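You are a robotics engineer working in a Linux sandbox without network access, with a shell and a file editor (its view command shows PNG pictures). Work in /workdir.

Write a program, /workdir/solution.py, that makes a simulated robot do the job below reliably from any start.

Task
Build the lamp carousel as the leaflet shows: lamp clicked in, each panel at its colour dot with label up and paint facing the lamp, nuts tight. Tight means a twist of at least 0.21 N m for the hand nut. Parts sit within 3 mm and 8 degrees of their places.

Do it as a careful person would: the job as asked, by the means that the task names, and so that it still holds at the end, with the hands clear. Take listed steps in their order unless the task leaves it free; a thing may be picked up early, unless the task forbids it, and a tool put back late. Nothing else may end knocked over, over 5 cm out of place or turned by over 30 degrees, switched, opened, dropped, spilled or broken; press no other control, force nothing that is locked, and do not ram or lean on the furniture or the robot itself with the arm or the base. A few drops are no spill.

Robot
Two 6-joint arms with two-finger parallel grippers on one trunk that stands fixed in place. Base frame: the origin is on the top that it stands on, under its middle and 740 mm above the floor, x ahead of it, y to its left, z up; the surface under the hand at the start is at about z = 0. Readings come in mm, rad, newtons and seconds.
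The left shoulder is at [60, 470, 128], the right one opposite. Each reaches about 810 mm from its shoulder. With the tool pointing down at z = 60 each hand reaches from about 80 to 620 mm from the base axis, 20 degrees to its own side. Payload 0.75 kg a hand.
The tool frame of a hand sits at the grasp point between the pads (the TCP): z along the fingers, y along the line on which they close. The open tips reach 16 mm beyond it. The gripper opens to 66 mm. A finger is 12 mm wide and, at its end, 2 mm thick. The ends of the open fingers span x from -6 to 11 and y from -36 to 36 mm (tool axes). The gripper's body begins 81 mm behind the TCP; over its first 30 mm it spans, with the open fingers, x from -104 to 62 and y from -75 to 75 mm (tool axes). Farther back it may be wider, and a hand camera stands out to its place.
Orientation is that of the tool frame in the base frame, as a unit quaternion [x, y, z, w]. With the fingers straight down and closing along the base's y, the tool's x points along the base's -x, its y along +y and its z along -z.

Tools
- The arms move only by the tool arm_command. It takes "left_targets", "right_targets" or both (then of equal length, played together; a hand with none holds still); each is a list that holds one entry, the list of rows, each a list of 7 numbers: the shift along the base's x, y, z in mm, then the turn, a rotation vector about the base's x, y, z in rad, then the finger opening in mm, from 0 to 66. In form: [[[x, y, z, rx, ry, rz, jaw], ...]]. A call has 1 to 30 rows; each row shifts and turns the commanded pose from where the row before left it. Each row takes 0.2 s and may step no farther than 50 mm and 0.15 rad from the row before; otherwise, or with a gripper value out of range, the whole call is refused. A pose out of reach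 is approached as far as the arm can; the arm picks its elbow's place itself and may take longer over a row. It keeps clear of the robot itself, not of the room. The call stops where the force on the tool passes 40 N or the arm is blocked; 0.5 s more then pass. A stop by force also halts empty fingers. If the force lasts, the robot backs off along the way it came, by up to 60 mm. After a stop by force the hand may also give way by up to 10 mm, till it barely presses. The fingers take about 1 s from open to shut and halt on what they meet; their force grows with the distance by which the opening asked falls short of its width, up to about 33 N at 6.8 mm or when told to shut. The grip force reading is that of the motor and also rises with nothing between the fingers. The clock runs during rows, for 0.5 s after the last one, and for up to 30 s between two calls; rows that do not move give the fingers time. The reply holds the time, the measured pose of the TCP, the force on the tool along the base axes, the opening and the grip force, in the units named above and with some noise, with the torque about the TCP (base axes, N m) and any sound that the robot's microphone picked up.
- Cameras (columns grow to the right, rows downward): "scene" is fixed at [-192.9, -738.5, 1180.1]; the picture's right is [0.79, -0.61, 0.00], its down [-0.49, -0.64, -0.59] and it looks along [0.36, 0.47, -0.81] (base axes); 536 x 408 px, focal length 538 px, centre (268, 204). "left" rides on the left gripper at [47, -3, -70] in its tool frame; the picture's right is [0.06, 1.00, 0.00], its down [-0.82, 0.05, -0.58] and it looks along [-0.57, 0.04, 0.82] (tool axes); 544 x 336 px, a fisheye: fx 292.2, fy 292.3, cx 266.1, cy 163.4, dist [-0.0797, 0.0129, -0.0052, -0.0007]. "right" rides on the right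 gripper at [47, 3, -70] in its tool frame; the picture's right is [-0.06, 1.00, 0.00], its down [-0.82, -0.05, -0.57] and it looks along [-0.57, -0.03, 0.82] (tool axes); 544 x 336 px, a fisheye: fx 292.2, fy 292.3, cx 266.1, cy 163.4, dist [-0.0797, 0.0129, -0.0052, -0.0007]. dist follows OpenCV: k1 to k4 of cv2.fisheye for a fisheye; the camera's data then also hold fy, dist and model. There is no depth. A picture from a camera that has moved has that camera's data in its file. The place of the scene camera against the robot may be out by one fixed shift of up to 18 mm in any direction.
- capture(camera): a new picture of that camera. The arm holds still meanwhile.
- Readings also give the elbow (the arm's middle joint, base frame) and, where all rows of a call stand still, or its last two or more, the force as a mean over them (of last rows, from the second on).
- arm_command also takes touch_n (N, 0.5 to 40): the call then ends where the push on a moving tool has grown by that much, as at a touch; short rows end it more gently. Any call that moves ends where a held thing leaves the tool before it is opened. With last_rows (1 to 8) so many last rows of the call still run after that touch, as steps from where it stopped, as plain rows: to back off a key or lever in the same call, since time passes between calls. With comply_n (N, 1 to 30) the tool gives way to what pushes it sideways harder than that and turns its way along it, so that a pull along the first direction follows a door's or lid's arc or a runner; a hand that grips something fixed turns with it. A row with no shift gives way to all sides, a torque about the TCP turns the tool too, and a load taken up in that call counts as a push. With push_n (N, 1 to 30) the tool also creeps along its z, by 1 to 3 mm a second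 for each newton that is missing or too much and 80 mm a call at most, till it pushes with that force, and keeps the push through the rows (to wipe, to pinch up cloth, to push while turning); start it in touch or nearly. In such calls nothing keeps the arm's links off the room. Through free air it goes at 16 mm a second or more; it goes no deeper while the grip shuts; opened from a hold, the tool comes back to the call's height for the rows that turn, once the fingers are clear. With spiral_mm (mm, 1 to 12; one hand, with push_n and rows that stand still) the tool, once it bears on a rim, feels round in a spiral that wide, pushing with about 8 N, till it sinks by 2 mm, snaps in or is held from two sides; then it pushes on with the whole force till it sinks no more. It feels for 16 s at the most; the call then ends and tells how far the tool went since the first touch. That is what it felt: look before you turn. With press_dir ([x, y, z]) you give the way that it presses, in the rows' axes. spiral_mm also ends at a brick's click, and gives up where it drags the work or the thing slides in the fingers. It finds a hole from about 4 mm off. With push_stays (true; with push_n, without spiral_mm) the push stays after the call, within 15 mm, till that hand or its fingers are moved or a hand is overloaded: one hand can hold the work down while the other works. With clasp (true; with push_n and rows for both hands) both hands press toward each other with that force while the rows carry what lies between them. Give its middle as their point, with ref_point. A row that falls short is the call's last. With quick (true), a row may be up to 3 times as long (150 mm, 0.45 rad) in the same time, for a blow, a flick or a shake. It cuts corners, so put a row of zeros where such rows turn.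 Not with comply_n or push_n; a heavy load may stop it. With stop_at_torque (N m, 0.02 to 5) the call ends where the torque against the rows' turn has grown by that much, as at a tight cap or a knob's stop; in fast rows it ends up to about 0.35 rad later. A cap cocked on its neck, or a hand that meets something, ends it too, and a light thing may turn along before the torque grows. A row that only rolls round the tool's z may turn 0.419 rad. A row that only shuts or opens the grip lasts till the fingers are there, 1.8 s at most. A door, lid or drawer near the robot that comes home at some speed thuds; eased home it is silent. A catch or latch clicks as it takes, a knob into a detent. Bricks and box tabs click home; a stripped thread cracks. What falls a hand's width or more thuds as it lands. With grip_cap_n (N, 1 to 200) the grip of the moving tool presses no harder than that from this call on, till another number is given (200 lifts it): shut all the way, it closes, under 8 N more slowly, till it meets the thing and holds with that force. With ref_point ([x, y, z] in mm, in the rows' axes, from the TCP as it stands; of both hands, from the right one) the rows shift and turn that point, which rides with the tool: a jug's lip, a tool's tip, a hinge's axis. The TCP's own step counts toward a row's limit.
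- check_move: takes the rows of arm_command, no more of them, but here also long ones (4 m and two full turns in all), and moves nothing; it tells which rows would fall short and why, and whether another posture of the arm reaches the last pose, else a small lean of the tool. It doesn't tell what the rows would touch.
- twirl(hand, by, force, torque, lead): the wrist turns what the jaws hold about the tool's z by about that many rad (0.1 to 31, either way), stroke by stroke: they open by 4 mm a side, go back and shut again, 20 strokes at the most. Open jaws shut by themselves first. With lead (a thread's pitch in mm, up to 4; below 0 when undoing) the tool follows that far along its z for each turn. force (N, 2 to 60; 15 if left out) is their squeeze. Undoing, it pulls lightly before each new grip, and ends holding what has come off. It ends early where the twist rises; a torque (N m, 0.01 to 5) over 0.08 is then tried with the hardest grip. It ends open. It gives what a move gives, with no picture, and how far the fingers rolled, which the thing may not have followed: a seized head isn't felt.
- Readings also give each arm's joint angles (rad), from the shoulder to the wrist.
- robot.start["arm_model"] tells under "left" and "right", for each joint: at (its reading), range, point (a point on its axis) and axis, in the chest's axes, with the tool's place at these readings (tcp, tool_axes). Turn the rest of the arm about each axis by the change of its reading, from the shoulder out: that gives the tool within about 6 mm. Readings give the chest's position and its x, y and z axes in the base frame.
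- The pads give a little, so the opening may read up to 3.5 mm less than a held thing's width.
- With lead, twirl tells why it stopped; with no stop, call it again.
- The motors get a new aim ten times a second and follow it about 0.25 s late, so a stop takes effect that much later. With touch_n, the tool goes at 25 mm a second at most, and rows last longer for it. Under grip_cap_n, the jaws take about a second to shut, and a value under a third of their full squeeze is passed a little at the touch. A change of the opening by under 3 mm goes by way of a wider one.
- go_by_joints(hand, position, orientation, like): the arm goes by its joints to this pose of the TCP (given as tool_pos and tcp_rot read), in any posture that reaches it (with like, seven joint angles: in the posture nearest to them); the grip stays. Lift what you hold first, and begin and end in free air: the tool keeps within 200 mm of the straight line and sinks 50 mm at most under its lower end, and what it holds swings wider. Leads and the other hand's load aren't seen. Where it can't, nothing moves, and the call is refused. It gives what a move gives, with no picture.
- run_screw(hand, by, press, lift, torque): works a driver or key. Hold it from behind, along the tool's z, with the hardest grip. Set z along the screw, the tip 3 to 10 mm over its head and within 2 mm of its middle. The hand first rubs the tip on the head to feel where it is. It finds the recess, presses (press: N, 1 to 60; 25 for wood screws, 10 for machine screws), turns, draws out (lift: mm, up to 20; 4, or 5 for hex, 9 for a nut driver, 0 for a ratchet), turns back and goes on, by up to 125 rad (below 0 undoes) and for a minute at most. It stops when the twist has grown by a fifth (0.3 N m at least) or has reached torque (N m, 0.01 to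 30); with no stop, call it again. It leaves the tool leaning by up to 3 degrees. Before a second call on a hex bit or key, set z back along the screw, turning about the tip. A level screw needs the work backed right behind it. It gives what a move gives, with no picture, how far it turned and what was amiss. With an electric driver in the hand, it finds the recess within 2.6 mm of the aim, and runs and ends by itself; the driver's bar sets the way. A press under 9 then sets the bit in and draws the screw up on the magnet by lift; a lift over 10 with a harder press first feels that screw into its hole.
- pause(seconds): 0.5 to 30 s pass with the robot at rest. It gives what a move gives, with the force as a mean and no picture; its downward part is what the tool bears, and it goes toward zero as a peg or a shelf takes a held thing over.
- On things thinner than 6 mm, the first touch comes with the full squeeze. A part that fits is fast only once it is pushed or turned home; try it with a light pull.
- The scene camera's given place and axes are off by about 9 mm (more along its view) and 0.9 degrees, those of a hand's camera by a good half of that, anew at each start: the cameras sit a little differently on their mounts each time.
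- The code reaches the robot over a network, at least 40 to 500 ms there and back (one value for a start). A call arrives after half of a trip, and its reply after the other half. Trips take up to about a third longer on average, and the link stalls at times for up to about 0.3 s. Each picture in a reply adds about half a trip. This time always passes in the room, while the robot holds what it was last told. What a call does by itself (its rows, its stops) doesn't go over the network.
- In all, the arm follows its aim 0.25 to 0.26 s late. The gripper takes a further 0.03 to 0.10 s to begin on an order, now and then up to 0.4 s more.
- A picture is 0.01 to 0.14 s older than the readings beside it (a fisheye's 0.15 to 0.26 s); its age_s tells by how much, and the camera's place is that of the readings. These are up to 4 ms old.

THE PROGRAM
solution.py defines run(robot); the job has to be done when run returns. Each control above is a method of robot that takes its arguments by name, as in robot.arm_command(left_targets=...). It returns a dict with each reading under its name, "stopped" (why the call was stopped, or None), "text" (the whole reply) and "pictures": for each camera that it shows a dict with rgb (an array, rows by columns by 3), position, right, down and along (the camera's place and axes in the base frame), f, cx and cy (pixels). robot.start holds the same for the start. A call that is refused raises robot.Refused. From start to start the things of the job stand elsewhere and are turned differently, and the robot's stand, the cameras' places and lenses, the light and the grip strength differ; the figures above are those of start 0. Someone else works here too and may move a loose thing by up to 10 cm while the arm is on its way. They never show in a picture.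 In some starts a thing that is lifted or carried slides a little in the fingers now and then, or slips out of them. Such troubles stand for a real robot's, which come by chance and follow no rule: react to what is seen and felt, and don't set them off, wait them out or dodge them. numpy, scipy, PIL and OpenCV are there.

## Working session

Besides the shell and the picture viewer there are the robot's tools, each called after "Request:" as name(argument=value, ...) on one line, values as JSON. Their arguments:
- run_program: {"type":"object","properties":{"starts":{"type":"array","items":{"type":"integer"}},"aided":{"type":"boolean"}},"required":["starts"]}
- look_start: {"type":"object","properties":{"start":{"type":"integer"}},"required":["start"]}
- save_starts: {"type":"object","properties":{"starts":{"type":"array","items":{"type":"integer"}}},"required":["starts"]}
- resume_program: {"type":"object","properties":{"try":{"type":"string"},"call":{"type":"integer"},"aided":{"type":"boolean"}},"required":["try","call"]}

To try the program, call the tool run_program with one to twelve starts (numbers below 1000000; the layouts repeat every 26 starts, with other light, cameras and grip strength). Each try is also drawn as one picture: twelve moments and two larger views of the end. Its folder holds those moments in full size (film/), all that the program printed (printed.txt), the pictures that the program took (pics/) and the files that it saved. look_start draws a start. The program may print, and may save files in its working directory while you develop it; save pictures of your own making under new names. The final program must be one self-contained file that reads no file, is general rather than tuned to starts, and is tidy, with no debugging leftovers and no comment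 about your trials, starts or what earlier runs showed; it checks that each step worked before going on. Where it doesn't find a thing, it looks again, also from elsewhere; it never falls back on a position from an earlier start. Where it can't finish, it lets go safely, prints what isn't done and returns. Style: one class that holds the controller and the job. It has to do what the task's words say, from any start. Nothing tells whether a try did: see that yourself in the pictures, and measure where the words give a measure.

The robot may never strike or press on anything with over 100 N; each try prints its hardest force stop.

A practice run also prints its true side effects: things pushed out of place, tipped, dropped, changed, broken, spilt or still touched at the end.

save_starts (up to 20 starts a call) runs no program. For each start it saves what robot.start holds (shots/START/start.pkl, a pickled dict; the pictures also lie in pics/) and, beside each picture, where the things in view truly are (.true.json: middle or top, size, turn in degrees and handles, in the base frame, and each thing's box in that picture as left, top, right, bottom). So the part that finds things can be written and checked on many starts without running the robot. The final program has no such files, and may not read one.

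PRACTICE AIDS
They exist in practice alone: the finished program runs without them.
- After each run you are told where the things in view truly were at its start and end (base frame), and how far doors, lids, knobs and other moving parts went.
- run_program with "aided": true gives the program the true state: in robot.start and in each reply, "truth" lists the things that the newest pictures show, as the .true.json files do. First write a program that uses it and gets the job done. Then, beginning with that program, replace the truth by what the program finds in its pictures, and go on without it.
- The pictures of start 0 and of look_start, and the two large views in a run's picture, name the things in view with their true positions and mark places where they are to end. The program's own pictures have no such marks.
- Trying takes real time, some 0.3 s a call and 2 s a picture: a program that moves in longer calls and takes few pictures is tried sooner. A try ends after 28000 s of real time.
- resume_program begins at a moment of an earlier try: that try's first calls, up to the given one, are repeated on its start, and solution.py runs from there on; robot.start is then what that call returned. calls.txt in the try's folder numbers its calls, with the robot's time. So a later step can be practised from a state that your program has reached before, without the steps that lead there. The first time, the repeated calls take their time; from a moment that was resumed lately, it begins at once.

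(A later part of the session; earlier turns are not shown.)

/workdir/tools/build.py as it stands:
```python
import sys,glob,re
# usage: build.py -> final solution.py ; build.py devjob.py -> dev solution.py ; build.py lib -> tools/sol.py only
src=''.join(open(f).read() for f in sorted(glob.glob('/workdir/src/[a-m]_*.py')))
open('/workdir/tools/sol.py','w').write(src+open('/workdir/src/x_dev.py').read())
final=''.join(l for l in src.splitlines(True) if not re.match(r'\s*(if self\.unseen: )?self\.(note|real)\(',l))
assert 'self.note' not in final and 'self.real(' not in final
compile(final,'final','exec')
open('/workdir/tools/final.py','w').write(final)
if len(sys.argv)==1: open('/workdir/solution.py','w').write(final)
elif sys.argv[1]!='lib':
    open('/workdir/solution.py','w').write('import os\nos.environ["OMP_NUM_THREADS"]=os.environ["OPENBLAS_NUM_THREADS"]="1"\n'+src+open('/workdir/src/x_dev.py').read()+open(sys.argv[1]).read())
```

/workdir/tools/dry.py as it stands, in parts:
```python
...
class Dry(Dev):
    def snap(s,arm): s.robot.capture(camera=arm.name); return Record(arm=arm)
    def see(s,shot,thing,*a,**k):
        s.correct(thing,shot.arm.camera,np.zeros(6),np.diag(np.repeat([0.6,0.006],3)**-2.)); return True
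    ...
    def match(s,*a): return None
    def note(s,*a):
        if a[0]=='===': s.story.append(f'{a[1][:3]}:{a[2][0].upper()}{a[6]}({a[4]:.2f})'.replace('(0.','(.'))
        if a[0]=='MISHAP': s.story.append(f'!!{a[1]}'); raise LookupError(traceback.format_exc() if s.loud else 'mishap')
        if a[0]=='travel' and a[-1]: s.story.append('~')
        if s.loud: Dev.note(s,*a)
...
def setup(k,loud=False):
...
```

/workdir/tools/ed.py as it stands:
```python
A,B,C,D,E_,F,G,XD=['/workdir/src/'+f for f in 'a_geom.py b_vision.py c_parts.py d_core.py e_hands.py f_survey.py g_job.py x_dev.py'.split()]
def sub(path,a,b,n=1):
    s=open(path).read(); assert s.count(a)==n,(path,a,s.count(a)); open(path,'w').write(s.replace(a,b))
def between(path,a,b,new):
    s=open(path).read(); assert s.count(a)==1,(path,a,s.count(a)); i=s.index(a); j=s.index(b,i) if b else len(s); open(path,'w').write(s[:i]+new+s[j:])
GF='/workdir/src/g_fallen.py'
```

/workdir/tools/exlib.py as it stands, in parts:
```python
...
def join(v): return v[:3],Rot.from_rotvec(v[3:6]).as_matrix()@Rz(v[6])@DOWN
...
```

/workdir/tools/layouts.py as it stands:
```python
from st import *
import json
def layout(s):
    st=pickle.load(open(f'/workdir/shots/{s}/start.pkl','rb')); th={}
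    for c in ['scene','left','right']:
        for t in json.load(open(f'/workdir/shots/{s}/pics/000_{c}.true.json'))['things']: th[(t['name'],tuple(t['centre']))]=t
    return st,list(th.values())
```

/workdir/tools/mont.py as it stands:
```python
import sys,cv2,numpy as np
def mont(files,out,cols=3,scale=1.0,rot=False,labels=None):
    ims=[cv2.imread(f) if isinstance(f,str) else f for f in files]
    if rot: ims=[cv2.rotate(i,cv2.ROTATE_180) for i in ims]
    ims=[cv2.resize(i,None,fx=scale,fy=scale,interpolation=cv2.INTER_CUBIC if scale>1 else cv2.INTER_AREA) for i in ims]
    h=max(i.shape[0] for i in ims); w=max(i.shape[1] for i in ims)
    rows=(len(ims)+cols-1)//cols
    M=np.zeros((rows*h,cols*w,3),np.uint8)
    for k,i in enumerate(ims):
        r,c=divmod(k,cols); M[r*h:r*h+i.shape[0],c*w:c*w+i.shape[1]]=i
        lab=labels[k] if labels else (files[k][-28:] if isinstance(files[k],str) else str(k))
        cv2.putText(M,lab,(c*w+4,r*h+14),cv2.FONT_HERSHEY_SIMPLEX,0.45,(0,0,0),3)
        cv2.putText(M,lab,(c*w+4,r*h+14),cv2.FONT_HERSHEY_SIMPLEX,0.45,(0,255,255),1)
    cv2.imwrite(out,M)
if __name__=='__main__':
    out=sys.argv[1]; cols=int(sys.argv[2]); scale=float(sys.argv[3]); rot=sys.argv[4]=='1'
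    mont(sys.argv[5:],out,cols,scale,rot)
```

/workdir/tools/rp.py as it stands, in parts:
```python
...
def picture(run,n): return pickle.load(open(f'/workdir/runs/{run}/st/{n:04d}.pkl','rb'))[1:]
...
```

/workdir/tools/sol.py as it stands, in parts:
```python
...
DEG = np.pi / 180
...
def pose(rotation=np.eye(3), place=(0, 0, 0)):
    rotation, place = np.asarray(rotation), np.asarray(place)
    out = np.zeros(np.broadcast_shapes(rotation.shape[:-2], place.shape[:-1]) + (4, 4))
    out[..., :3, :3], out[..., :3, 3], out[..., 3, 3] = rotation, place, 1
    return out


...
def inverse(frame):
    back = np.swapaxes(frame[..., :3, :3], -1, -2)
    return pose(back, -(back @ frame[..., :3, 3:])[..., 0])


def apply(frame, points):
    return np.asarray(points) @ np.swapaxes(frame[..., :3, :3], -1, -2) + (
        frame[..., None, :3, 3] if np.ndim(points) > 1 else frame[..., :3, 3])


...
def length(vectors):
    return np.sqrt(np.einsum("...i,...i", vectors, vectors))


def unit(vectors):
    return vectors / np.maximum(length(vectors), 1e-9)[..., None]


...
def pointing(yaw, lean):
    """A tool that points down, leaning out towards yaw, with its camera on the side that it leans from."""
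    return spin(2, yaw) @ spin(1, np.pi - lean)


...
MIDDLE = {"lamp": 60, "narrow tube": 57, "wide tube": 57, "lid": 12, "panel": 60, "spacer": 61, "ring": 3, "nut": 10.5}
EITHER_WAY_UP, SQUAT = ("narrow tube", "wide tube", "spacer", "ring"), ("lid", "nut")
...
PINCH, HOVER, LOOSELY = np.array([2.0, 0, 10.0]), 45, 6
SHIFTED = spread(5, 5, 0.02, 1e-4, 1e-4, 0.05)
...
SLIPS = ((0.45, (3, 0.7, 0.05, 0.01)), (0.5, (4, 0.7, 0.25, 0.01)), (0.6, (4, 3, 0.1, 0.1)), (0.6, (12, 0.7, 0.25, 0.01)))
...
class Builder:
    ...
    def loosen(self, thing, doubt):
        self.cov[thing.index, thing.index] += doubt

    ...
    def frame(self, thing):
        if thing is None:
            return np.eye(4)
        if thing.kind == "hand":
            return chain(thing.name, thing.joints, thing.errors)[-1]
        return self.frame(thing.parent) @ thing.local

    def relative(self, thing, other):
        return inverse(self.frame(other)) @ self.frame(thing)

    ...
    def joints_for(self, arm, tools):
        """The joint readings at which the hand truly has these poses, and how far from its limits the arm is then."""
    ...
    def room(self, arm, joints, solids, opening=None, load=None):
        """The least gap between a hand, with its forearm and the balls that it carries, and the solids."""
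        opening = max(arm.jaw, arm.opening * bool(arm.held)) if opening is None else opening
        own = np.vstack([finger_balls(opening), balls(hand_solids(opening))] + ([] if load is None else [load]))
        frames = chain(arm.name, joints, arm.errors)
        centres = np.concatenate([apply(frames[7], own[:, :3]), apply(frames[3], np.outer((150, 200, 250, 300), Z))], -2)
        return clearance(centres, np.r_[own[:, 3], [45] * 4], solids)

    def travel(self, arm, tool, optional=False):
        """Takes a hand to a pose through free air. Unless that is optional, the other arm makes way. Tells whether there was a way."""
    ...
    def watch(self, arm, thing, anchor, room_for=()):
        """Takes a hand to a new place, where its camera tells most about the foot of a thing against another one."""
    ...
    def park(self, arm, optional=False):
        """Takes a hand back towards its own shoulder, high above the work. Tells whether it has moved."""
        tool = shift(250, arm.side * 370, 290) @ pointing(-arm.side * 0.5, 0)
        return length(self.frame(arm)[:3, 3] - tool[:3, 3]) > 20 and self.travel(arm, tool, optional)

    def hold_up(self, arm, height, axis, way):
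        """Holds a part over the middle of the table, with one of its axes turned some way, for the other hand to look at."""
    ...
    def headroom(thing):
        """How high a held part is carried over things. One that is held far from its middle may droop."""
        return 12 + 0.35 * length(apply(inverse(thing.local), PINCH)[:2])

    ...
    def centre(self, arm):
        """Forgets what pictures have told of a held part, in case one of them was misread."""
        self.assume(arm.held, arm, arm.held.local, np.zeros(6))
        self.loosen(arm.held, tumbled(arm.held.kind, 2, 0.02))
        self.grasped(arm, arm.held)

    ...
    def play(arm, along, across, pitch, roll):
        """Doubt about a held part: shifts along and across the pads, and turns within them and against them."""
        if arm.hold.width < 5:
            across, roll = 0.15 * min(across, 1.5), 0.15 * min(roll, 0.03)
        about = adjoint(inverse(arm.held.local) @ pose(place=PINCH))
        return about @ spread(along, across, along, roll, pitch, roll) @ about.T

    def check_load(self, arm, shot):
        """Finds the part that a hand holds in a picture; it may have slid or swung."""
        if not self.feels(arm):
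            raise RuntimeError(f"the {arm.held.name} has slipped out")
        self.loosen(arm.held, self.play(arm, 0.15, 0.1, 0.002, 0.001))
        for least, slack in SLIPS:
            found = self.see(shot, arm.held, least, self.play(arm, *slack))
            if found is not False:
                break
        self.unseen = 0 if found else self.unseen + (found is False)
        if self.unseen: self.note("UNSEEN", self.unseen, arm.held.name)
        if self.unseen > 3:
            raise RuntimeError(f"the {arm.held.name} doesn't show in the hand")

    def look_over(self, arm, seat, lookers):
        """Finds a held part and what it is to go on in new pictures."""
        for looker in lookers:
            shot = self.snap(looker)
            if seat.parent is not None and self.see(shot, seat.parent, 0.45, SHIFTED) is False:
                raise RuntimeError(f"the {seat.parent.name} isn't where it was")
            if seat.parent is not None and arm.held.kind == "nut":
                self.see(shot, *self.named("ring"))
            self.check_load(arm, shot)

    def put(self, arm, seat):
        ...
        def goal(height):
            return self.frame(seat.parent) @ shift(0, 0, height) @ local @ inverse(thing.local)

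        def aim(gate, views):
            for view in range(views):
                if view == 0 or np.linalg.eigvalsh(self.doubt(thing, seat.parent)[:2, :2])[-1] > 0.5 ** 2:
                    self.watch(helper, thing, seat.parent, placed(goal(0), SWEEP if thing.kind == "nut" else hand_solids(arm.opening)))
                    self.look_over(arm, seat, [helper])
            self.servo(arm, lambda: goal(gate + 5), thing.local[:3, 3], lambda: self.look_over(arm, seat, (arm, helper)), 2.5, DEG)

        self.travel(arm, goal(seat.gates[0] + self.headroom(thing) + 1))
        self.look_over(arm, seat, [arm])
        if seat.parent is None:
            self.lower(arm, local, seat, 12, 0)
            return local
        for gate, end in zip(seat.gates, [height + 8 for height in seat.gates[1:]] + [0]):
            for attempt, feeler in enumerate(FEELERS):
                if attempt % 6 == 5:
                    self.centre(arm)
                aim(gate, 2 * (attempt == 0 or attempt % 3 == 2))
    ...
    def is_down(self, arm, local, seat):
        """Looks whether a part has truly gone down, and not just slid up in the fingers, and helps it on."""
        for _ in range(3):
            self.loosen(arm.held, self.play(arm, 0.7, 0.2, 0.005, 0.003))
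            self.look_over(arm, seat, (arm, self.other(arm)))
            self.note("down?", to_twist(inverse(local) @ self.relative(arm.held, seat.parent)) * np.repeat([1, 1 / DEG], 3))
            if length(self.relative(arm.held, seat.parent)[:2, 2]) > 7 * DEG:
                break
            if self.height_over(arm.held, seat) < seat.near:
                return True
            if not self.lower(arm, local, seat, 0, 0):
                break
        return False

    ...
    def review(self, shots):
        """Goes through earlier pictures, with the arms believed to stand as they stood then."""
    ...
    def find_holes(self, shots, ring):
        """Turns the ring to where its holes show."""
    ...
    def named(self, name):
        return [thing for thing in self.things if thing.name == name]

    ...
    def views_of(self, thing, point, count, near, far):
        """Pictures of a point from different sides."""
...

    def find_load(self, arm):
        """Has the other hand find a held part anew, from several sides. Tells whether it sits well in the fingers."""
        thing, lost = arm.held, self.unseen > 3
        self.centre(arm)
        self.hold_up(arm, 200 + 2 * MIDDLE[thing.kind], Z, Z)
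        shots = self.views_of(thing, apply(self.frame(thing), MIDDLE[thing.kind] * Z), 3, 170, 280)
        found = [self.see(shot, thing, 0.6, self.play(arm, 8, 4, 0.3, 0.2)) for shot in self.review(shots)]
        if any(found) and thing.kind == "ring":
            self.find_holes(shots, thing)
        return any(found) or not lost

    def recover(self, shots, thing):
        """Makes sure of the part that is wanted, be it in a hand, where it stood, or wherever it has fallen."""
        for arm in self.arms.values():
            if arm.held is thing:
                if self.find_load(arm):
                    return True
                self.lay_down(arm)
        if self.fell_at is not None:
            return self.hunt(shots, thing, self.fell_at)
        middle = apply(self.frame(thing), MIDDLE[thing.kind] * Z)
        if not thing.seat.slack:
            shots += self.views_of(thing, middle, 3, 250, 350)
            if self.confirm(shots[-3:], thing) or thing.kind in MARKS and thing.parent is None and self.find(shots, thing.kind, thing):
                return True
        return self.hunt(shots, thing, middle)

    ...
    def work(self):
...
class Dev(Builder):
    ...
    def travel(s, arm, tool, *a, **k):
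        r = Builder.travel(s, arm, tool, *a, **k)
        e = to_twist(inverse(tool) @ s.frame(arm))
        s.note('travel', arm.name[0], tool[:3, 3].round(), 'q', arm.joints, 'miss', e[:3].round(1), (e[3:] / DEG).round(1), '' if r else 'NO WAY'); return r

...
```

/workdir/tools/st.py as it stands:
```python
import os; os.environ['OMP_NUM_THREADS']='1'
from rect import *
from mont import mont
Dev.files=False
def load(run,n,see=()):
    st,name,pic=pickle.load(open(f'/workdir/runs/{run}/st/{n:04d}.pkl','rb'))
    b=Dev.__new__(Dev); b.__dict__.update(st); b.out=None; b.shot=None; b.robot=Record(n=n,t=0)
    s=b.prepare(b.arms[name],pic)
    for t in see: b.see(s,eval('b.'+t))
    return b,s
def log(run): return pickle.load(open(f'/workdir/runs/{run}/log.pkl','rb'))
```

View /workdir/tmp/m.png

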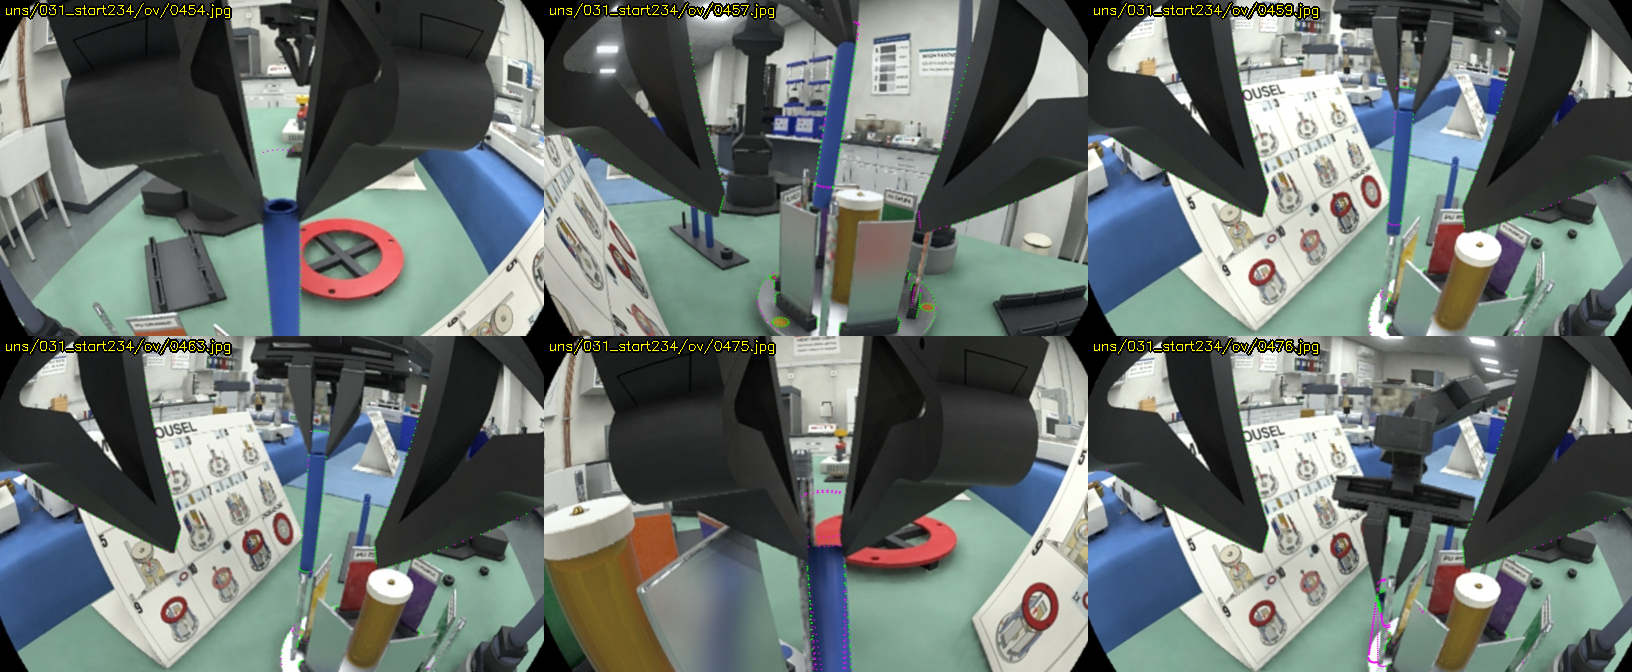

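```bash
cd /workdir && cat > tmp/e.py <<'EOF'
from ed import *
sub(E_,'''        self.loosen(arm.held, self.play(arm, 0.15, 0.1, 0.002, 0.001))
        for least, slack in SLIPS:''','''        self.loosen(arm.held, self.play(arm, 0.15, 0.1, 0.002, 0.001))
        if shot.arm is not arm or arm.hold.width > 5:
            self.notice_slide(arm, shot)
        for least, slack in SLIPS:''')
sub(E_,'''    def check_load(self, arm, shot):''','''    def notice_slide(self, arm, shot):
        """Looks whether a held part has slid down. That needs a search of its own, as only the ends of a long part show it."""
        down = np.r_[-self.frame(arm.held)[2, :3], 0, 0, 0]
        slack = 10 ** 2 * np.outer(down, down) + self.play(arm, 1, 0.2, 0.02, 0.003)
        here, lower = self.match(shot, arm.held), self.match(shot, arm.held, slack)
        if here and lower.share > 0.6 and lower.score > here.score + 5 and lower.twist @ down > 3:
            self.note("SLID", arm.held.name, round(lower.twist @ down, 1))
            self.loosen(arm.held, slack)

    def check_load(self, arm, shot):''')
sub(E_,'''        """How high a held part is carried over things. One that is held far from its middle may droop."""
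        return 12 + 0.35 *''','''        """How high a held part is carried over things. It may slide down, and droop if it is held far from its middle."""
        return 20 + 0.25 *''')
sub(E_,'''        self.travel(arm, goal(seat.gates[0] + self.headroom(thing) + 1))
''','''        if not self.travel(arm, goal(seat.gates[0] + self.headroom(thing)), optional=True):
            self.travel(arm, goal(seat.gates[0] + self.headroom(thing) / 2))
''')
sub(E_,'''            if length(self.relative(arm.held, seat.parent)[:2, 2]) > 7 * DEG:''','''            if self.unseen > 1 or length(self.relative(arm.held, seat.parent)[:2, 2]) > 7 * DEG:''')
sub(E_,'''        for looker in lookers:
            shot = self.snap(looker)
            if seat.parent is not None and self.see(shot, seat.parent, 0.45, SHIFTED) is False:
                raise RuntimeError(f"the {seat.parent.name} isn't where it was")
            if seat.parent is not None and arm.held.kind == "nut":
                self.see(shot, *self.named("ring"))
            self.check_load(arm, shot)
''','''        found = []
        for looker in lookers:
            shot = self.snap(looker)
            if seat.parent is not None:
                found.append(self.see(shot, seat.parent, 0.45, SHIFTED))
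            if seat.parent is not None and arm.held.kind == "nut":
                found.append(self.see(shot, *self.named("ring")))
            self.check_load(arm, shot)
        if False in found and not any(found):
            raise RuntimeError(f"the {seat.parent.name} isn't where it was")
''')
sub(G,'''        found = [self.see(shot, thing, 0.6, self.play(arm, 8, 4, 0.3, 0.2)) for shot in self.review(shots)]
''','''        found = []
        for shot in self.review(shots):
            self.notice_slide(arm, shot)
            found.append(self.see(shot, thing, 0.6, self.play(arm, 8, 4, 0.3, 0.2)))
''')
EOF
PYTHONPATH=tools:$PYTHONPATH python3 tmp/e.py && python3 tools/build.py lib && cat > tmp/s9.py <<'EOF'
import sys; sys.path.insert(0,'/workdir/tools')
from st import *
Dev.quiet=True
for run,n in [(234,457),(240,508),(240,511),(240,65),(240,70),(240,193),(237,105),(237,224),(232,474),(232,476),(238,186),(230,304),(240,905),(231,561)]:
    b,s=load(f'031_start{run}',n); arm=[a for a in b.arms.values() if a.held][0]; t=arm.held
    b.see(s,b.base,0.45); p=apply(inverse(t.local),PINCH)-apply(b.move.grip,PINCH)
    b.check_load(arm,s); f=b.match(s,t)
    print(run,n,t.name,p.round(1),'->',(apply(inverse(t.local),PINCH)-apply(b.move.grip,PINCH)).round(1),'share',round(f.share,2),b.unseen)
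EOF
python3 tmp/s9.py; grep -n "def match\|def see" tools/dry.py
```

```text
234 457 spacer [-0.9 -0.2  0.5] -> [-3.  -0.9 18.7] share 0.92 0
240 508 spacer [-0.1 -0.   0.2] -> [ 0.2  0.4 11.3] share 1.0 0
240 511 spacer [0.2 0.4 0.3] -> [ 0.1  0.3 11.6] share 0.93 0
240 65 narrow tube [0.7 0.7 0.2] -> [ 1.4  1.4 12.1] share 0.94 0
240 70 narrow tube [2.  1.9 0.2] -> [ 2.   2.  10.6] share 0.94 0
240 193 blue panel [ 0.7 -0.1 -1.6] -> [ 0.6 -2.1 14.1] share 0.79 0
237 105 wide tube [-0.2 -0.3 -2.9] -> [-0.2 -0.   9.8] share 0.98 0
237 224 yellow panel [ 0.3 -0.8 -0.4] -> [ 0.2  6.1 12.7] share 0.87 0
232 474 spacer [ 2.5  0.6 -1.4] -> [ 2.3  0.5 -1.2] share 0.68 0
232 476 spacer [ 2.1  0.5 -1. ] -> [ 2.2  0.3 14.6] share 0.65 0
238 186 lid [-0.7 -1.  -1.8] -> [-0.7 -1.  -1.6] share 0.47 0
230 304 orange panel [ 0.2  1.1 -0.3] -> [0.3 2.9 8.6] share 0.92 0
240 905 nut [-0.4 -0.2 -0.2] -> [-3.7 -2.8  7.5] share 0.55 0
231 561 ring [ 0.5 -0.2  1.7] -> [ 0.5 -0.2  4.3] share 0.94 0
28:    def see(s,shot,thing,*a,**k):
36:    def match(s,*a): return None
```

```bash
cd /workdir && cat > tmp/e.py <<'EOF'
from ed import *
sub(E_,'''        if shot.arm is not arm or arm.hold.width > 5:
            self.notice_slide(arm, shot)
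''','''        self.notice_slide(arm, shot)
''')
sub(E_,'''        """Looks whether a held part has slid down. That needs a search of its own, as only the ends of a long part show it."""
''','''        """Looks whether a long part has slid down in the fingers, which only its ends show, and not when it is seen edge-on."""
        if MIDDLE[arm.held.kind] < 50 or shot.arm is arm and arm.hold.width < 5:
            return
''')
EOF
PYTHONPATH=tools:$PYTHONPATH python3 tmp/e.py; python3 tools/mont.py tmp/m.png 2 0.6 0 runs/031_start238/ov/{0186,0192}.jpg runs/031_start240/ov/0905.jpg runs/031_start241/ov/0590.jpg; grep -n "^\[18[0-9] \|^\[19[0-9] " runs/031_start238/dev.txt | grep "lid\|down\|lower" | cut -c1-170
```

```text
441:[181 373s cpu18] slide r [ 0.   0.  12.4] miss [0.1 0.4 0.1]
442:[182 373s cpu18]   r sees lid n55 sh0.93 sur0.7 [ 0.1 -0.1  0.7] [-0.2 -0.1  0. ] sg [0.5 0.8 1. ] [0.7 0.7 1.7]
445:[184 379s cpu18]   r sees lid n56 sh0.94 sur0.3 [-0. -0.  0.] [ 0.1  0.2 -0.2] sg [0.2 0.2 0.3] [0.5 0.5 1.7]
448:[186 385s cpu18]   l sees lid n77 sh0.51 sur2.1 [-0.1  0.  -0.6] [ 0.1  0.2 -0. ] sg [0.6 0.6 0.5] [0.4 0.5 1.7]
449:[186 385s cpu18]   l sees lid n77 sh0.65 sur9.7 [-2.7 -4.7 -0.6] [ 1.9 -2.9  0. ] sg [0.6 0.6 0.5] [0.4 0.5 1.7]
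450:[187 387s cpu18] slide r [ 0.8 -0.6 -8.4] miss [ 0.7 -0.7 -0.7]
452:[188 387s cpu18]   r sees lid n56 sh0.95 sur0.7 [-0.  -0.1  0.2] [ 0.   0.1 -0. ] sg [0.2 0.3 0.3] [0.3 0.3 1.7]
454:[189 387s cpu18]   l sees lid n76 sh0.47 sur2.4 [ 0.2  0.2 -0.4] [0.2 0.1 0. ] sg [0.5 0.4 0.4] [0.3 0.3 1.7]
455:[189 387s cpu18]   l sees lid n76 sh0.61 sur4.9 [-0.5 -1.1 -0.8] [ 2.7 -2.8  0. ] sg [0.5 0.4 0.4] [0.3 0.3 1.7]
458:[191 390s cpu18]   r sees lid n58 sh0.82 sur13.9 [ 0.9  1.7 -0.1] [-0.3  0.2  0.3] sg [0.6 0.7 0.4] [0.4 0.3 1.8]
460:[192 390s cpu19]   l sees lid n79 sh0.48 sur6.4 [0.  0.1 0.2] [-0.8 -0.2  0.1] sg [0.5 0.5 0.4] [0.3 0.3 1.5]
461:[192 390s cpu19]   l sees lid n79 sh0.50 sur2.3 [1.3 1.7 1.5] [ 2.8 -2.  -0. ] sg [0.5 0.5 0.4] [0.3 0.3 1.5]
464:[194 392s cpu19]   r sees lid n56 sh0.90 sur3.7 [ 0.2  0.3 -0.5] [0.  0.1 0. ] sg [0.2 0.3 0.3] [0.3 0.2 1.5]
466:[195 392s cpu19]   l sees lid n88 sh0.51 sur2.9 [ 0.1  0.3 -0.3] [-0.3  0.3 -0.1] sg [0.4 0.4 0.4] [0.3 0.2 1.5]
467:[195 392s cpu19]   l sees lid n88 sh0.53 sur1.4 [ 0.3  1.8 -0.5] [-1.2  0.9  0. ] sg [0.4 0.4 0.4] [0.3 0.2 1.5]
468:[196 394s cpu19] slide r [-0.1  0.1 -1.9] miss [-0.2 -0.5 -0.2]
469:[197 396s cpu19] slide r [0.2 0.5 0.2] miss [0.3 0.3 0.3]
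470:[198 397s cpu19] slide r [-0.3 -0.3 -6.3] miss [-0.1 -0.9 -0.4]
471:[198 397s cpu19] lower 16 [-0.17 -0.96 15.58 -0.59  0.41 -0.15] [3.5, 6.7, 1.3]
472:[199 399s cpu19] slide r [ 0.1  0.9 -4.6] miss [-0.7 -0.5 -0.9]
473:[199 399s cpu19] lower 11 [-0.74 -0.51 10.13 -0.49  0.47 -0.4 ] [3.0, 6.2, 0.5]
```

View /workdir/tmp/m.png

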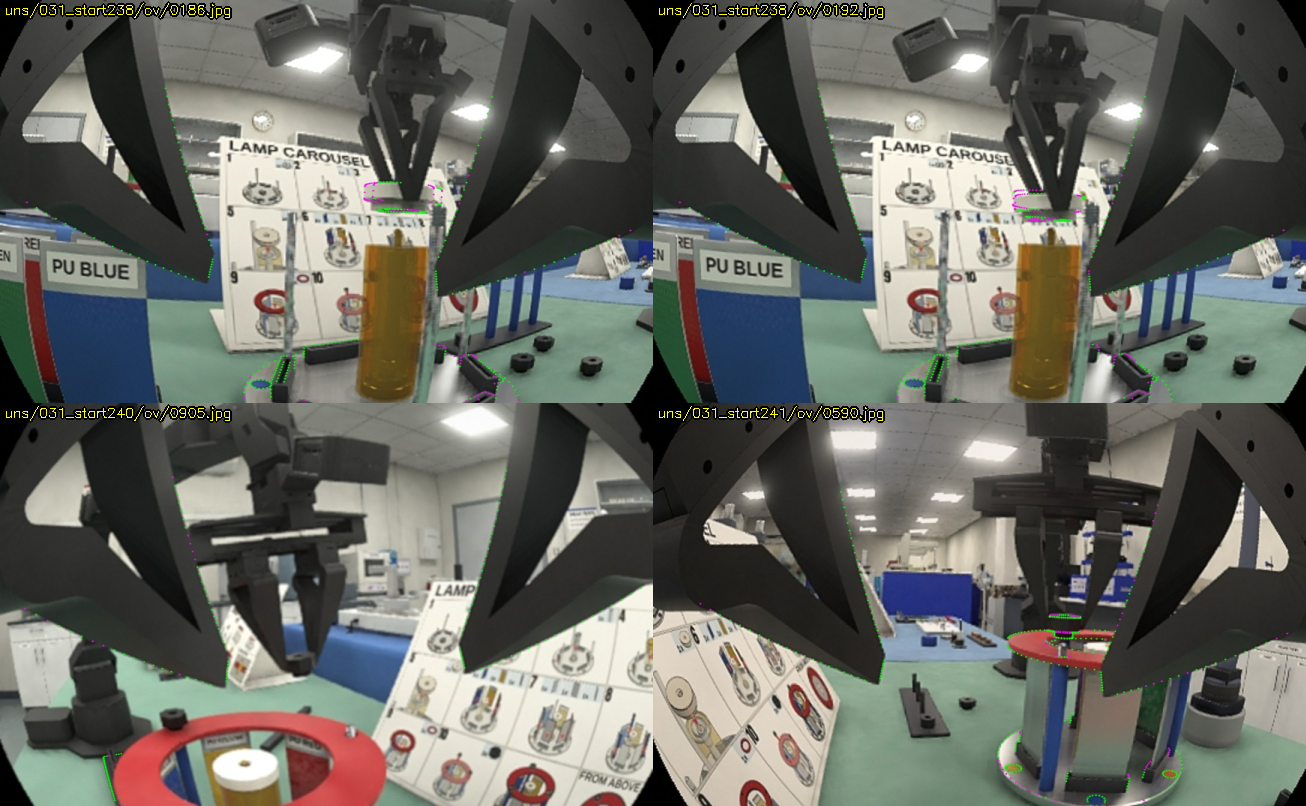

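```bash
cd /workdir && cat > tmp/e.py <<'EOF'
from ed import *
sub(E_,'''        """Finds the part that a hand holds in a picture; it may have slid or swung."""''','''        """Finds a held part in a picture. It may have slid or swung, which for a small one only the nearer camera can tell."""''')
sub(E_,'''        for least, slack in SLIPS:
            found = self.see(shot, arm.held, least, self.play(arm, *slack))
''','''        near = shot.arm is arm or arm.held.kind not in SQUAT
        for least, slack in SLIPS if near else SLIPS[:1]:
            found = self.see(shot, arm.held, least, self.play(arm, *slack) if near else None)
''')
between(G,'    def find_load(self, arm):','    def recover(','''    def find_load(self, arm):
        """Has the other hand find a held part anew from several sides, unless it is small. Tells whether its pose is known."""
        thing, found = arm.held, [self.unseen < 4]
        self.centre(arm)
        if thing.kind not in SQUAT:
            self.hold_up(arm, 200 + 2 * MIDDLE[thing.kind], Z, Z)
            shots = self.views_of(thing, apply(self.frame(thing), MIDDLE[thing.kind] * Z), 3, 170, 280)
            for shot in self.review(shots):
                self.notice_slide(arm, shot)
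                found.append(self.see(shot, thing, 0.6, self.play(arm, 8, 4, 0.3, 0.2)))
            if thing.kind == "ring" and any(found[1:]):
                self.find_holes(shots, thing)
        return any(found)

''')
EOF
PYTHONPATH=tools:$PYTHONPATH python3 tmp/e.py; python3 tools/build.py lib; (python3 tmp/t.py 15 6 & python3 tmp/t.py 18 25; wait) | sed 's/<[^>]*> //g; s/ S[lr][0-9]*([0-9.]*)//g' | cut -c1-700
```

```text
The carousel is built.
15 cpu37 calls 1017 t1783 lam:R0(1.00) nar:R8(.95) wid:R8(.96) lid:R0(.40) blu:R24(.49) yel:L10(.46) yel:R0(.86) red:L24(.67) ora:L24(.66) gre:L8(.89) pur:L8(.76) spa:R16(.06) spa:L40(.10) spa:R16(.56) spa:R16(.56) rin:L16(.45) nut:R0(.01) nut:L12(.01) nut:R0(.51) nut:R0(.51) BAD 0 []
The carousel is built.
18 cpu44 calls 986 t1760 lam:R0(1.00) nar:R16(.92) wid:R16(.68) lid:R0(.36) blu:L0(.98) yel:L16(.85) red:L0(.41) red:R0(.68) ora:L0(.89) gre:L0(.85) pur:L16(.70) spa:R40(.24) spa:R16(.50) spa:R16(.53) rin:L0(.60) nut:R0(.17) nut:L4(.29) nut:R4(.27) nut:R0(.51) BAD 0 []
The carousel is built.
6 cpu37 calls 969 t1736 lam:R8(.98) nar:R24(.83) wid:R24(.83) lid:R8(.36) blu:L0(.84) yel:L0(.97) red:L0(1.00) ora:L20(.47) gre:L20(.71) pur:L8(.94) spa:R40(.25) spa:R32(.33) spa:R16(.52) rin:L0(.61) nut:R0(.18) nut:L4(.31) nut:R0(.18) nut:L4(.31) nut:R0(.41) BAD 0 []
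The carousel is built.
25 cpu34 calls 974 t1690 lam:R16(.92) nar:L16(.92) wid:R24(.83) lid:R16(.31) blu:L10(.72) yel:L20(.63) red:L0(.92) ora:L8(.43) ora:R24(.72) (no watch) gre:L8(.96) pur:L0(.98) (no watch) spa:L40(.22) spa:R24(.37) spa:R16(.51) rin:L0(.61) nut:R8(.03) nut:R0(.51) nut:L12(.12) nut:L0(.51) BAD 0 []
```

```bash
cd /workdir && grep -n "no watch" -B3 -A3 tools/dry.py; cat > tmp/t4.py <<'EOF'
import sys; sys.path.insert(0,'/workdir/tools')
from dry import *
Dev.quiet=True
class D2(Dry):
    def leans(s,p): return False
    def viewpoints(s,arm,*a,**k):
        r=Dry.viewpoints(s,arm,*a,**k); s.story.append(f'[{len(r)}]'); return r
for k in map(int,sys.argv[1:]):
    t0=time.process_time(); b,m=setup(k); b.__class__=D2
    for arm in b.arms.values(): b.park(arm)
    b.work(); print(k,' '.join(b.story),'BAD',len(m.bad),m.bad[:2],flush=True)
EOF
(python3 tmp/t4.py 25 15 24 & python3 tmp/t4.py 6 14 4; wait) | cut -c1-700
```

```text
41-        if s.loud: Dev.note(s,*a)
42-    def watch(s,*a):
43-        r=Dev.watch(s,*a)
44:        if not r: s.story.append('(no watch)')
45-        return r
46-def setup(k,loud=False):
47-    st,tr=layout(k); m=Mock(st); m.bad=[]; b=Dry(m); b.story=[]; b.loud=loud; b.from_truth(tr)
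The carousel is built.
6 lam:R8(.98) [1] [3] nar:R24(.83) [39] [39] [9] [9] wid:R24(.83) [40] [33] [9] [8] lid:R8(.36) [29] [30] blu:L0(.84) [4] [4] yel:L0(.97) [1] [6] red:L0(1.00) [0] (no watch) [1] ora:L20(.46) [25] [36] gre:L20(.71) [18] [15] pur:L8(.94) [5] [4] spa:R40(.25) [79] [76] spa:R32(.33) [48] [47] spa:R16(.52) [25] [30] rin:L0(.61) [68] [57] nut:R0(.18) nut:L4(.31) [13] [11] nut:R0(.18) nut:L4(.31) [9] [5] nut:R0(.41) [11] [9] BAD 0 []
The carousel is built.
25 lam:R16(.92) [7] [10] nar:L16(.92) [27] [22] [2] [9] wid:R24(.83) [32] [41] [9] [10] lid:R16(.31) [31] [50] blu:L10(.72) [16] [16] yel:L20(.63) [25] [23] red:L0(.92) [2] [7] ora:L8(.43) [4] [0] (no watch) ora:R24(.72) [2] [2] gre:L8(.96) [3] [2] pur:L0(.98) [2] [0] (no watch) spa:L40(.22) [42] [47] spa:R24(.37) [34] [33] spa:R16(.51) [33] [33] rin:L0(.61) [13] [10] nut:R8(.03) [15] [15] nut:R0(.51) [8] [7] nut:L12(.12) nut:L0(.51) [6] [15] BAD 0 []
The carousel is built.
14 lam:R0(1.00) [5] [4] nar:R8(.98) [20] [19] [5] [4] wid:R8(.98) [19] [26] [2] [2] lid:R0(.40) [30] [30] blu:L8(.97) [11] [6] yel:L24(.74) [7] [7] red:L0(.48) [9] [13] red:R0(.81) [3] [4] ora:L0(.91) [9] [12] gre:L20(.26) [19] [15] pur:L40(.33) [29] [28] spa:R32(.28) [48] [58] spa:R16(.54) [13] [21] spa:R16(.57) [29] [23] rin:L0(.59) [57] [49] nut:R8(.07) [23] [16] nut:R0(.51) [13] [9] nut:R0(.40) [7] [14] BAD 0 []
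The carousel is built.
15 lam:R0(1.00) [7] [7] nar:R8(.95) [22] [20] [6] [3] wid:R8(.96) [28] [24] [3] [6] lid:R0(.40) [30] [23] blu:R24(.49) [7] [4] yel:L10(.46) [23] [17] yel:R0(.86) [2] [4] red:L24(.67) [9] [14] ora:L24(.66) [3] [5] gre:L8(.89) [6] [8] pur:L8(.76) [8] [10] spa:R16(.06) [24] [28] spa:L40(.10) [36] [30] spa:R16(.56) [24] [14] spa:R16(.56) [17] [24] rin:L16(.45) [37] [40] nut:R0(.01) nut:L12(.01) [14] [16] nut:R0(.51) [10] [6] nut:R0(.51) [11] [9] BAD 0 []
The carousel is built.
24 lam:R0(1.00) [4] [5] nar:R0(1.00) [19] [16] [3] [4] wid:R0(1.00) [12] [21] [2] [5] lid:R0(.40) [30] [23] blu:L16(.89) [10] [8] yel:L32(.32) [20] [7] red:R32(.26) [4] [3] ora:L20(.64) [12] [20] gre:L16(.64) [10] [10] pur:L40(.12) [22] [23] spa:R24(.43) [24] [47] spa:R0(.53) [16] [10] spa:R16(.57) [29] [25] rin:L16(.45) [93] [89] nut:R4(.31) [18] [20] nut:R0(.51) [5] [7] nut:R0(.50) [10] [12] BAD 0 []
The carousel is built.
4 lam:R0(1.00) [4] [3] nar:R16(.92) [37] [25] [4] [3] wid:R16(.91) [34] [36] [3] [1] lid:R0(.38) [25] [21] blu:L0(.99) [2] [3] yel:L16(.89) [3] [4] red:L0(.40) [5] [10] red:R10(.66) [4] [6] ora:L0(.90) [8] [8] gre:L0(.80) [4] [3] pur:L20(.66) [16] [11] spa:R40(.24) [72] [74] spa:R16(.53) [28] [30] spa:R16(.53) [20] [17] rin:L0(.60) [84] [71] nut:R0(.15) nut:L4(.25) [10] [5] nut:R4(.29) [18] [24] nut:R12(.11) nut:R0(.51) [9] [12] BAD 0 []
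```

```bash
cd /workdir && cat > tmp/e.py <<'EOF'
from ed import *
between(E_,'    def viewpoints(self','    def watch(','''    def viewpoints(self, arm, point, solids, near=140, far=280):
        """Tool poses in free air from which the camera has a point in view, the nearest first."""
        found = np.zeros((0, 4, 4))
        for _ in range(8):
            yaw, lean, off, aside, distance = self.rng.uniform((-np.pi, -0.2, 0.25, -0.2, near), (np.pi, 1.1, 0.65, 0.2, far), (500, 5)).T
            target = arm.camera.local[:3, 3] + distance[:, None] * unit(np.c_[-np.sin(off), aside, np.cos(off)])
            tools = pose(place=point) @ pointing(yaw, lean) @ pose(place=-target)
            joints, margin = self.joints_for(arm, tools)
            good = (margin > 8) & (abs(joints[:, 5]) < 2.2) & (abs(joints[:, 3]) < 1.6)
            if good.any():
                found = np.vstack([found, tools[good][self.room(arm, joints[good], solids, 66) > 24]])
            if len(found) > 20:
                break
        return found[np.argsort(length((found @ arm.camera.local)[:, :3, 3] - point))]

''')
EOF
PYTHONPATH=tools:$PYTHONPATH python3 tmp/e.py; python3 tools/build.py lib; sed -i "s/print(k,' '/print(k,round(time.process_time()-t0),' '/" tmp/t4.py; (python3 tmp/t4.py 25 & python3 tmp/t4.py 6; wait) | cut -c1-700
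```

```text
The carousel is built.
6 36 lam:R8(.98) [22] [22] nar:R24(.83) [50] [50] [29] [24] wid:R24(.83) [34] [47] [22] [25] lid:R8(.36) [23] [29] blu:L0(.84) [21] [28] yel:L0(.97) [21] [21] red:L0(1.00) [13] [5] ora:L20(.46) [33] [48] gre:L20(.71) [25] [21] pur:L8(.94) [22] [29] spa:R40(.25) [53] [78] spa:R32(.33) [49] [51] spa:R16(.52) [26] [22] rin:L0(.61) [60] [50] nut:R0(.18) nut:L4(.31) [29] [26] nut:R0(.18) nut:L4(.31) [27] [24] nut:R0(.41) [27] [22] BAD 0 []
The carousel is built.
25 37 lam:R16(.92) [24] [23] nar:L16(.92) [34] [29] [28] [24] wid:R24(.83) [36] [46] [27] [27] lid:R16(.31) [35] [40] blu:L10(.72) [33] [31] yel:L20(.63) [35] [30] red:L0(.92) [23] [22] ora:L8(.43) [22] [22] ora:R24(.72) [18] [17] gre:L8(.96) [18] [11] pur:L0(.98) [7] [10] spa:L40(.22) [47] [45] spa:R24(.37) [28] [40] spa:R16(.51) [21] [23] rin:L0(.61) [22] [30] nut:R8(.03) [25] [34] nut:R0(.51) [29] [24] nut:L12(.12) nut:L0(.51) [25] [29] BAD 0 []
```

```bash
cd /workdir && ls && ls bak && wc -l src/* && cat tmp/mk.sh && cat tools/build.py && cat tools/lint.py
```

```text
bak
pics
runs
shots
solution.py
src
start0
tmp
tools
src_0
src_1
src_10
src_11
src_12
src_13
src_2
src_3
src_4
src_5
src_6
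src_7
src_8
src_9
   284 src/a_geom.py
   223 src/b_vision.py
   268 src/c_parts.py
   407 src/d_core.py
   484 src/e_hands.py
   235 src/f_survey.py
   277 src/g_fallen.py
   216 src/g_job.py
   127 src/x_dev.py
  2521 total
cd /workdir; cat tmp/common.py tmp/j.py > tmp/job.py; python3 tools/build.py tmp/job.py; python3 -c "import ast;ast.parse(open('solution.py').read())"; date
import sys,glob,re
# usage: build.py -> final solution.py ; build.py devjob.py -> dev solution.py ; build.py lib -> tools/sol.py only
src=''.join(open(f).read() for f in sorted(glob.glob('/workdir/src/[a-m]_*.py')))
open('/workdir/tools/sol.py','w').write(src+open('/workdir/src/x_dev.py').read())
final=''.join(l for l in src.splitlines(True) if not re.match(r'\s*(if self\.unseen: )?self\.(note|real)\(',l))
assert 'self.note' not in final and 'self.real(' not in final
compile(final,'final','exec')
open('/workdir/tools/final.py','w').write(final)
if len(sys.argv)==1: open('/workdir/solution.py','w').write(final)
elif sys.argv[1]!='lib':
    open('/workdir/solution.py','w').write('import os\nos.environ["OMP_NUM_THREADS"]=os.environ["OPENBLAS_NUM_THREADS"]="1"\n'+src+open('/workdir/src/x_dev.py').read()+open(sys.argv[1]).read())
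import ast,re,collections
s=open('/workdir/tools/final.py').read(); t=ast.parse(s)
words=collections.Counter(re.findall(r'\w+',re.sub(r'(?s)""".*?"""|#[^\n]*','',s)))
for n in ast.walk(t):
    if isinstance(n,ast.FunctionDef):
        if words[n.name]<2 and n.name not in('run','__init__'): print('unused def',n.name)
        st={x.id for x in ast.walk(n) if isinstance(x,ast.Name) and isinstance(x.ctx,ast.Store)}|{a.arg for a in n.args.args+n.args.kwonlyargs}
        ld={x.id for x in ast.walk(n) if isinstance(x,ast.Name) and isinstance(x.ctx,ast.Load)}
        for v in st-ld-{'_'}: print('unused var',n.name,v)
ld={x.id for x in ast.walk(t) if isinstance(x,ast.Name) and isinstance(x.ctx,ast.Load)}
for n in t.body:
    if isinstance(n,ast.Assign):
        for x in ast.walk(n):
            if isinstance(x,ast.Name) and isinstance(x.ctx,ast.Store) and x.id not in ld: print('unused const',x.id)
import builtins
defs={x.id for x in ast.walk(t) if isinstance(x,ast.Name) and isinstance(x.ctx,ast.Store)}|{x.name for x in ast.walk(t) if isinstance(x,(ast.FunctionDef,ast.ClassDef,ast.ExceptHandler))}|{x.arg for x in ast.walk(t) if isinstance(x,ast.arg)}|{(x.asname or x.name) for x in ast.walk(t) if isinstance(x,ast.alias)}
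print('undefined',ld-defs-set(dir(builtins)))
L=s.splitlines(); print(len(L),'lines; >140:',sum(len(l)>140 for l in L),'>130:',sum(len(l)>130 for l in L),'>120:',sum(len(l)>120 for l in L))
```

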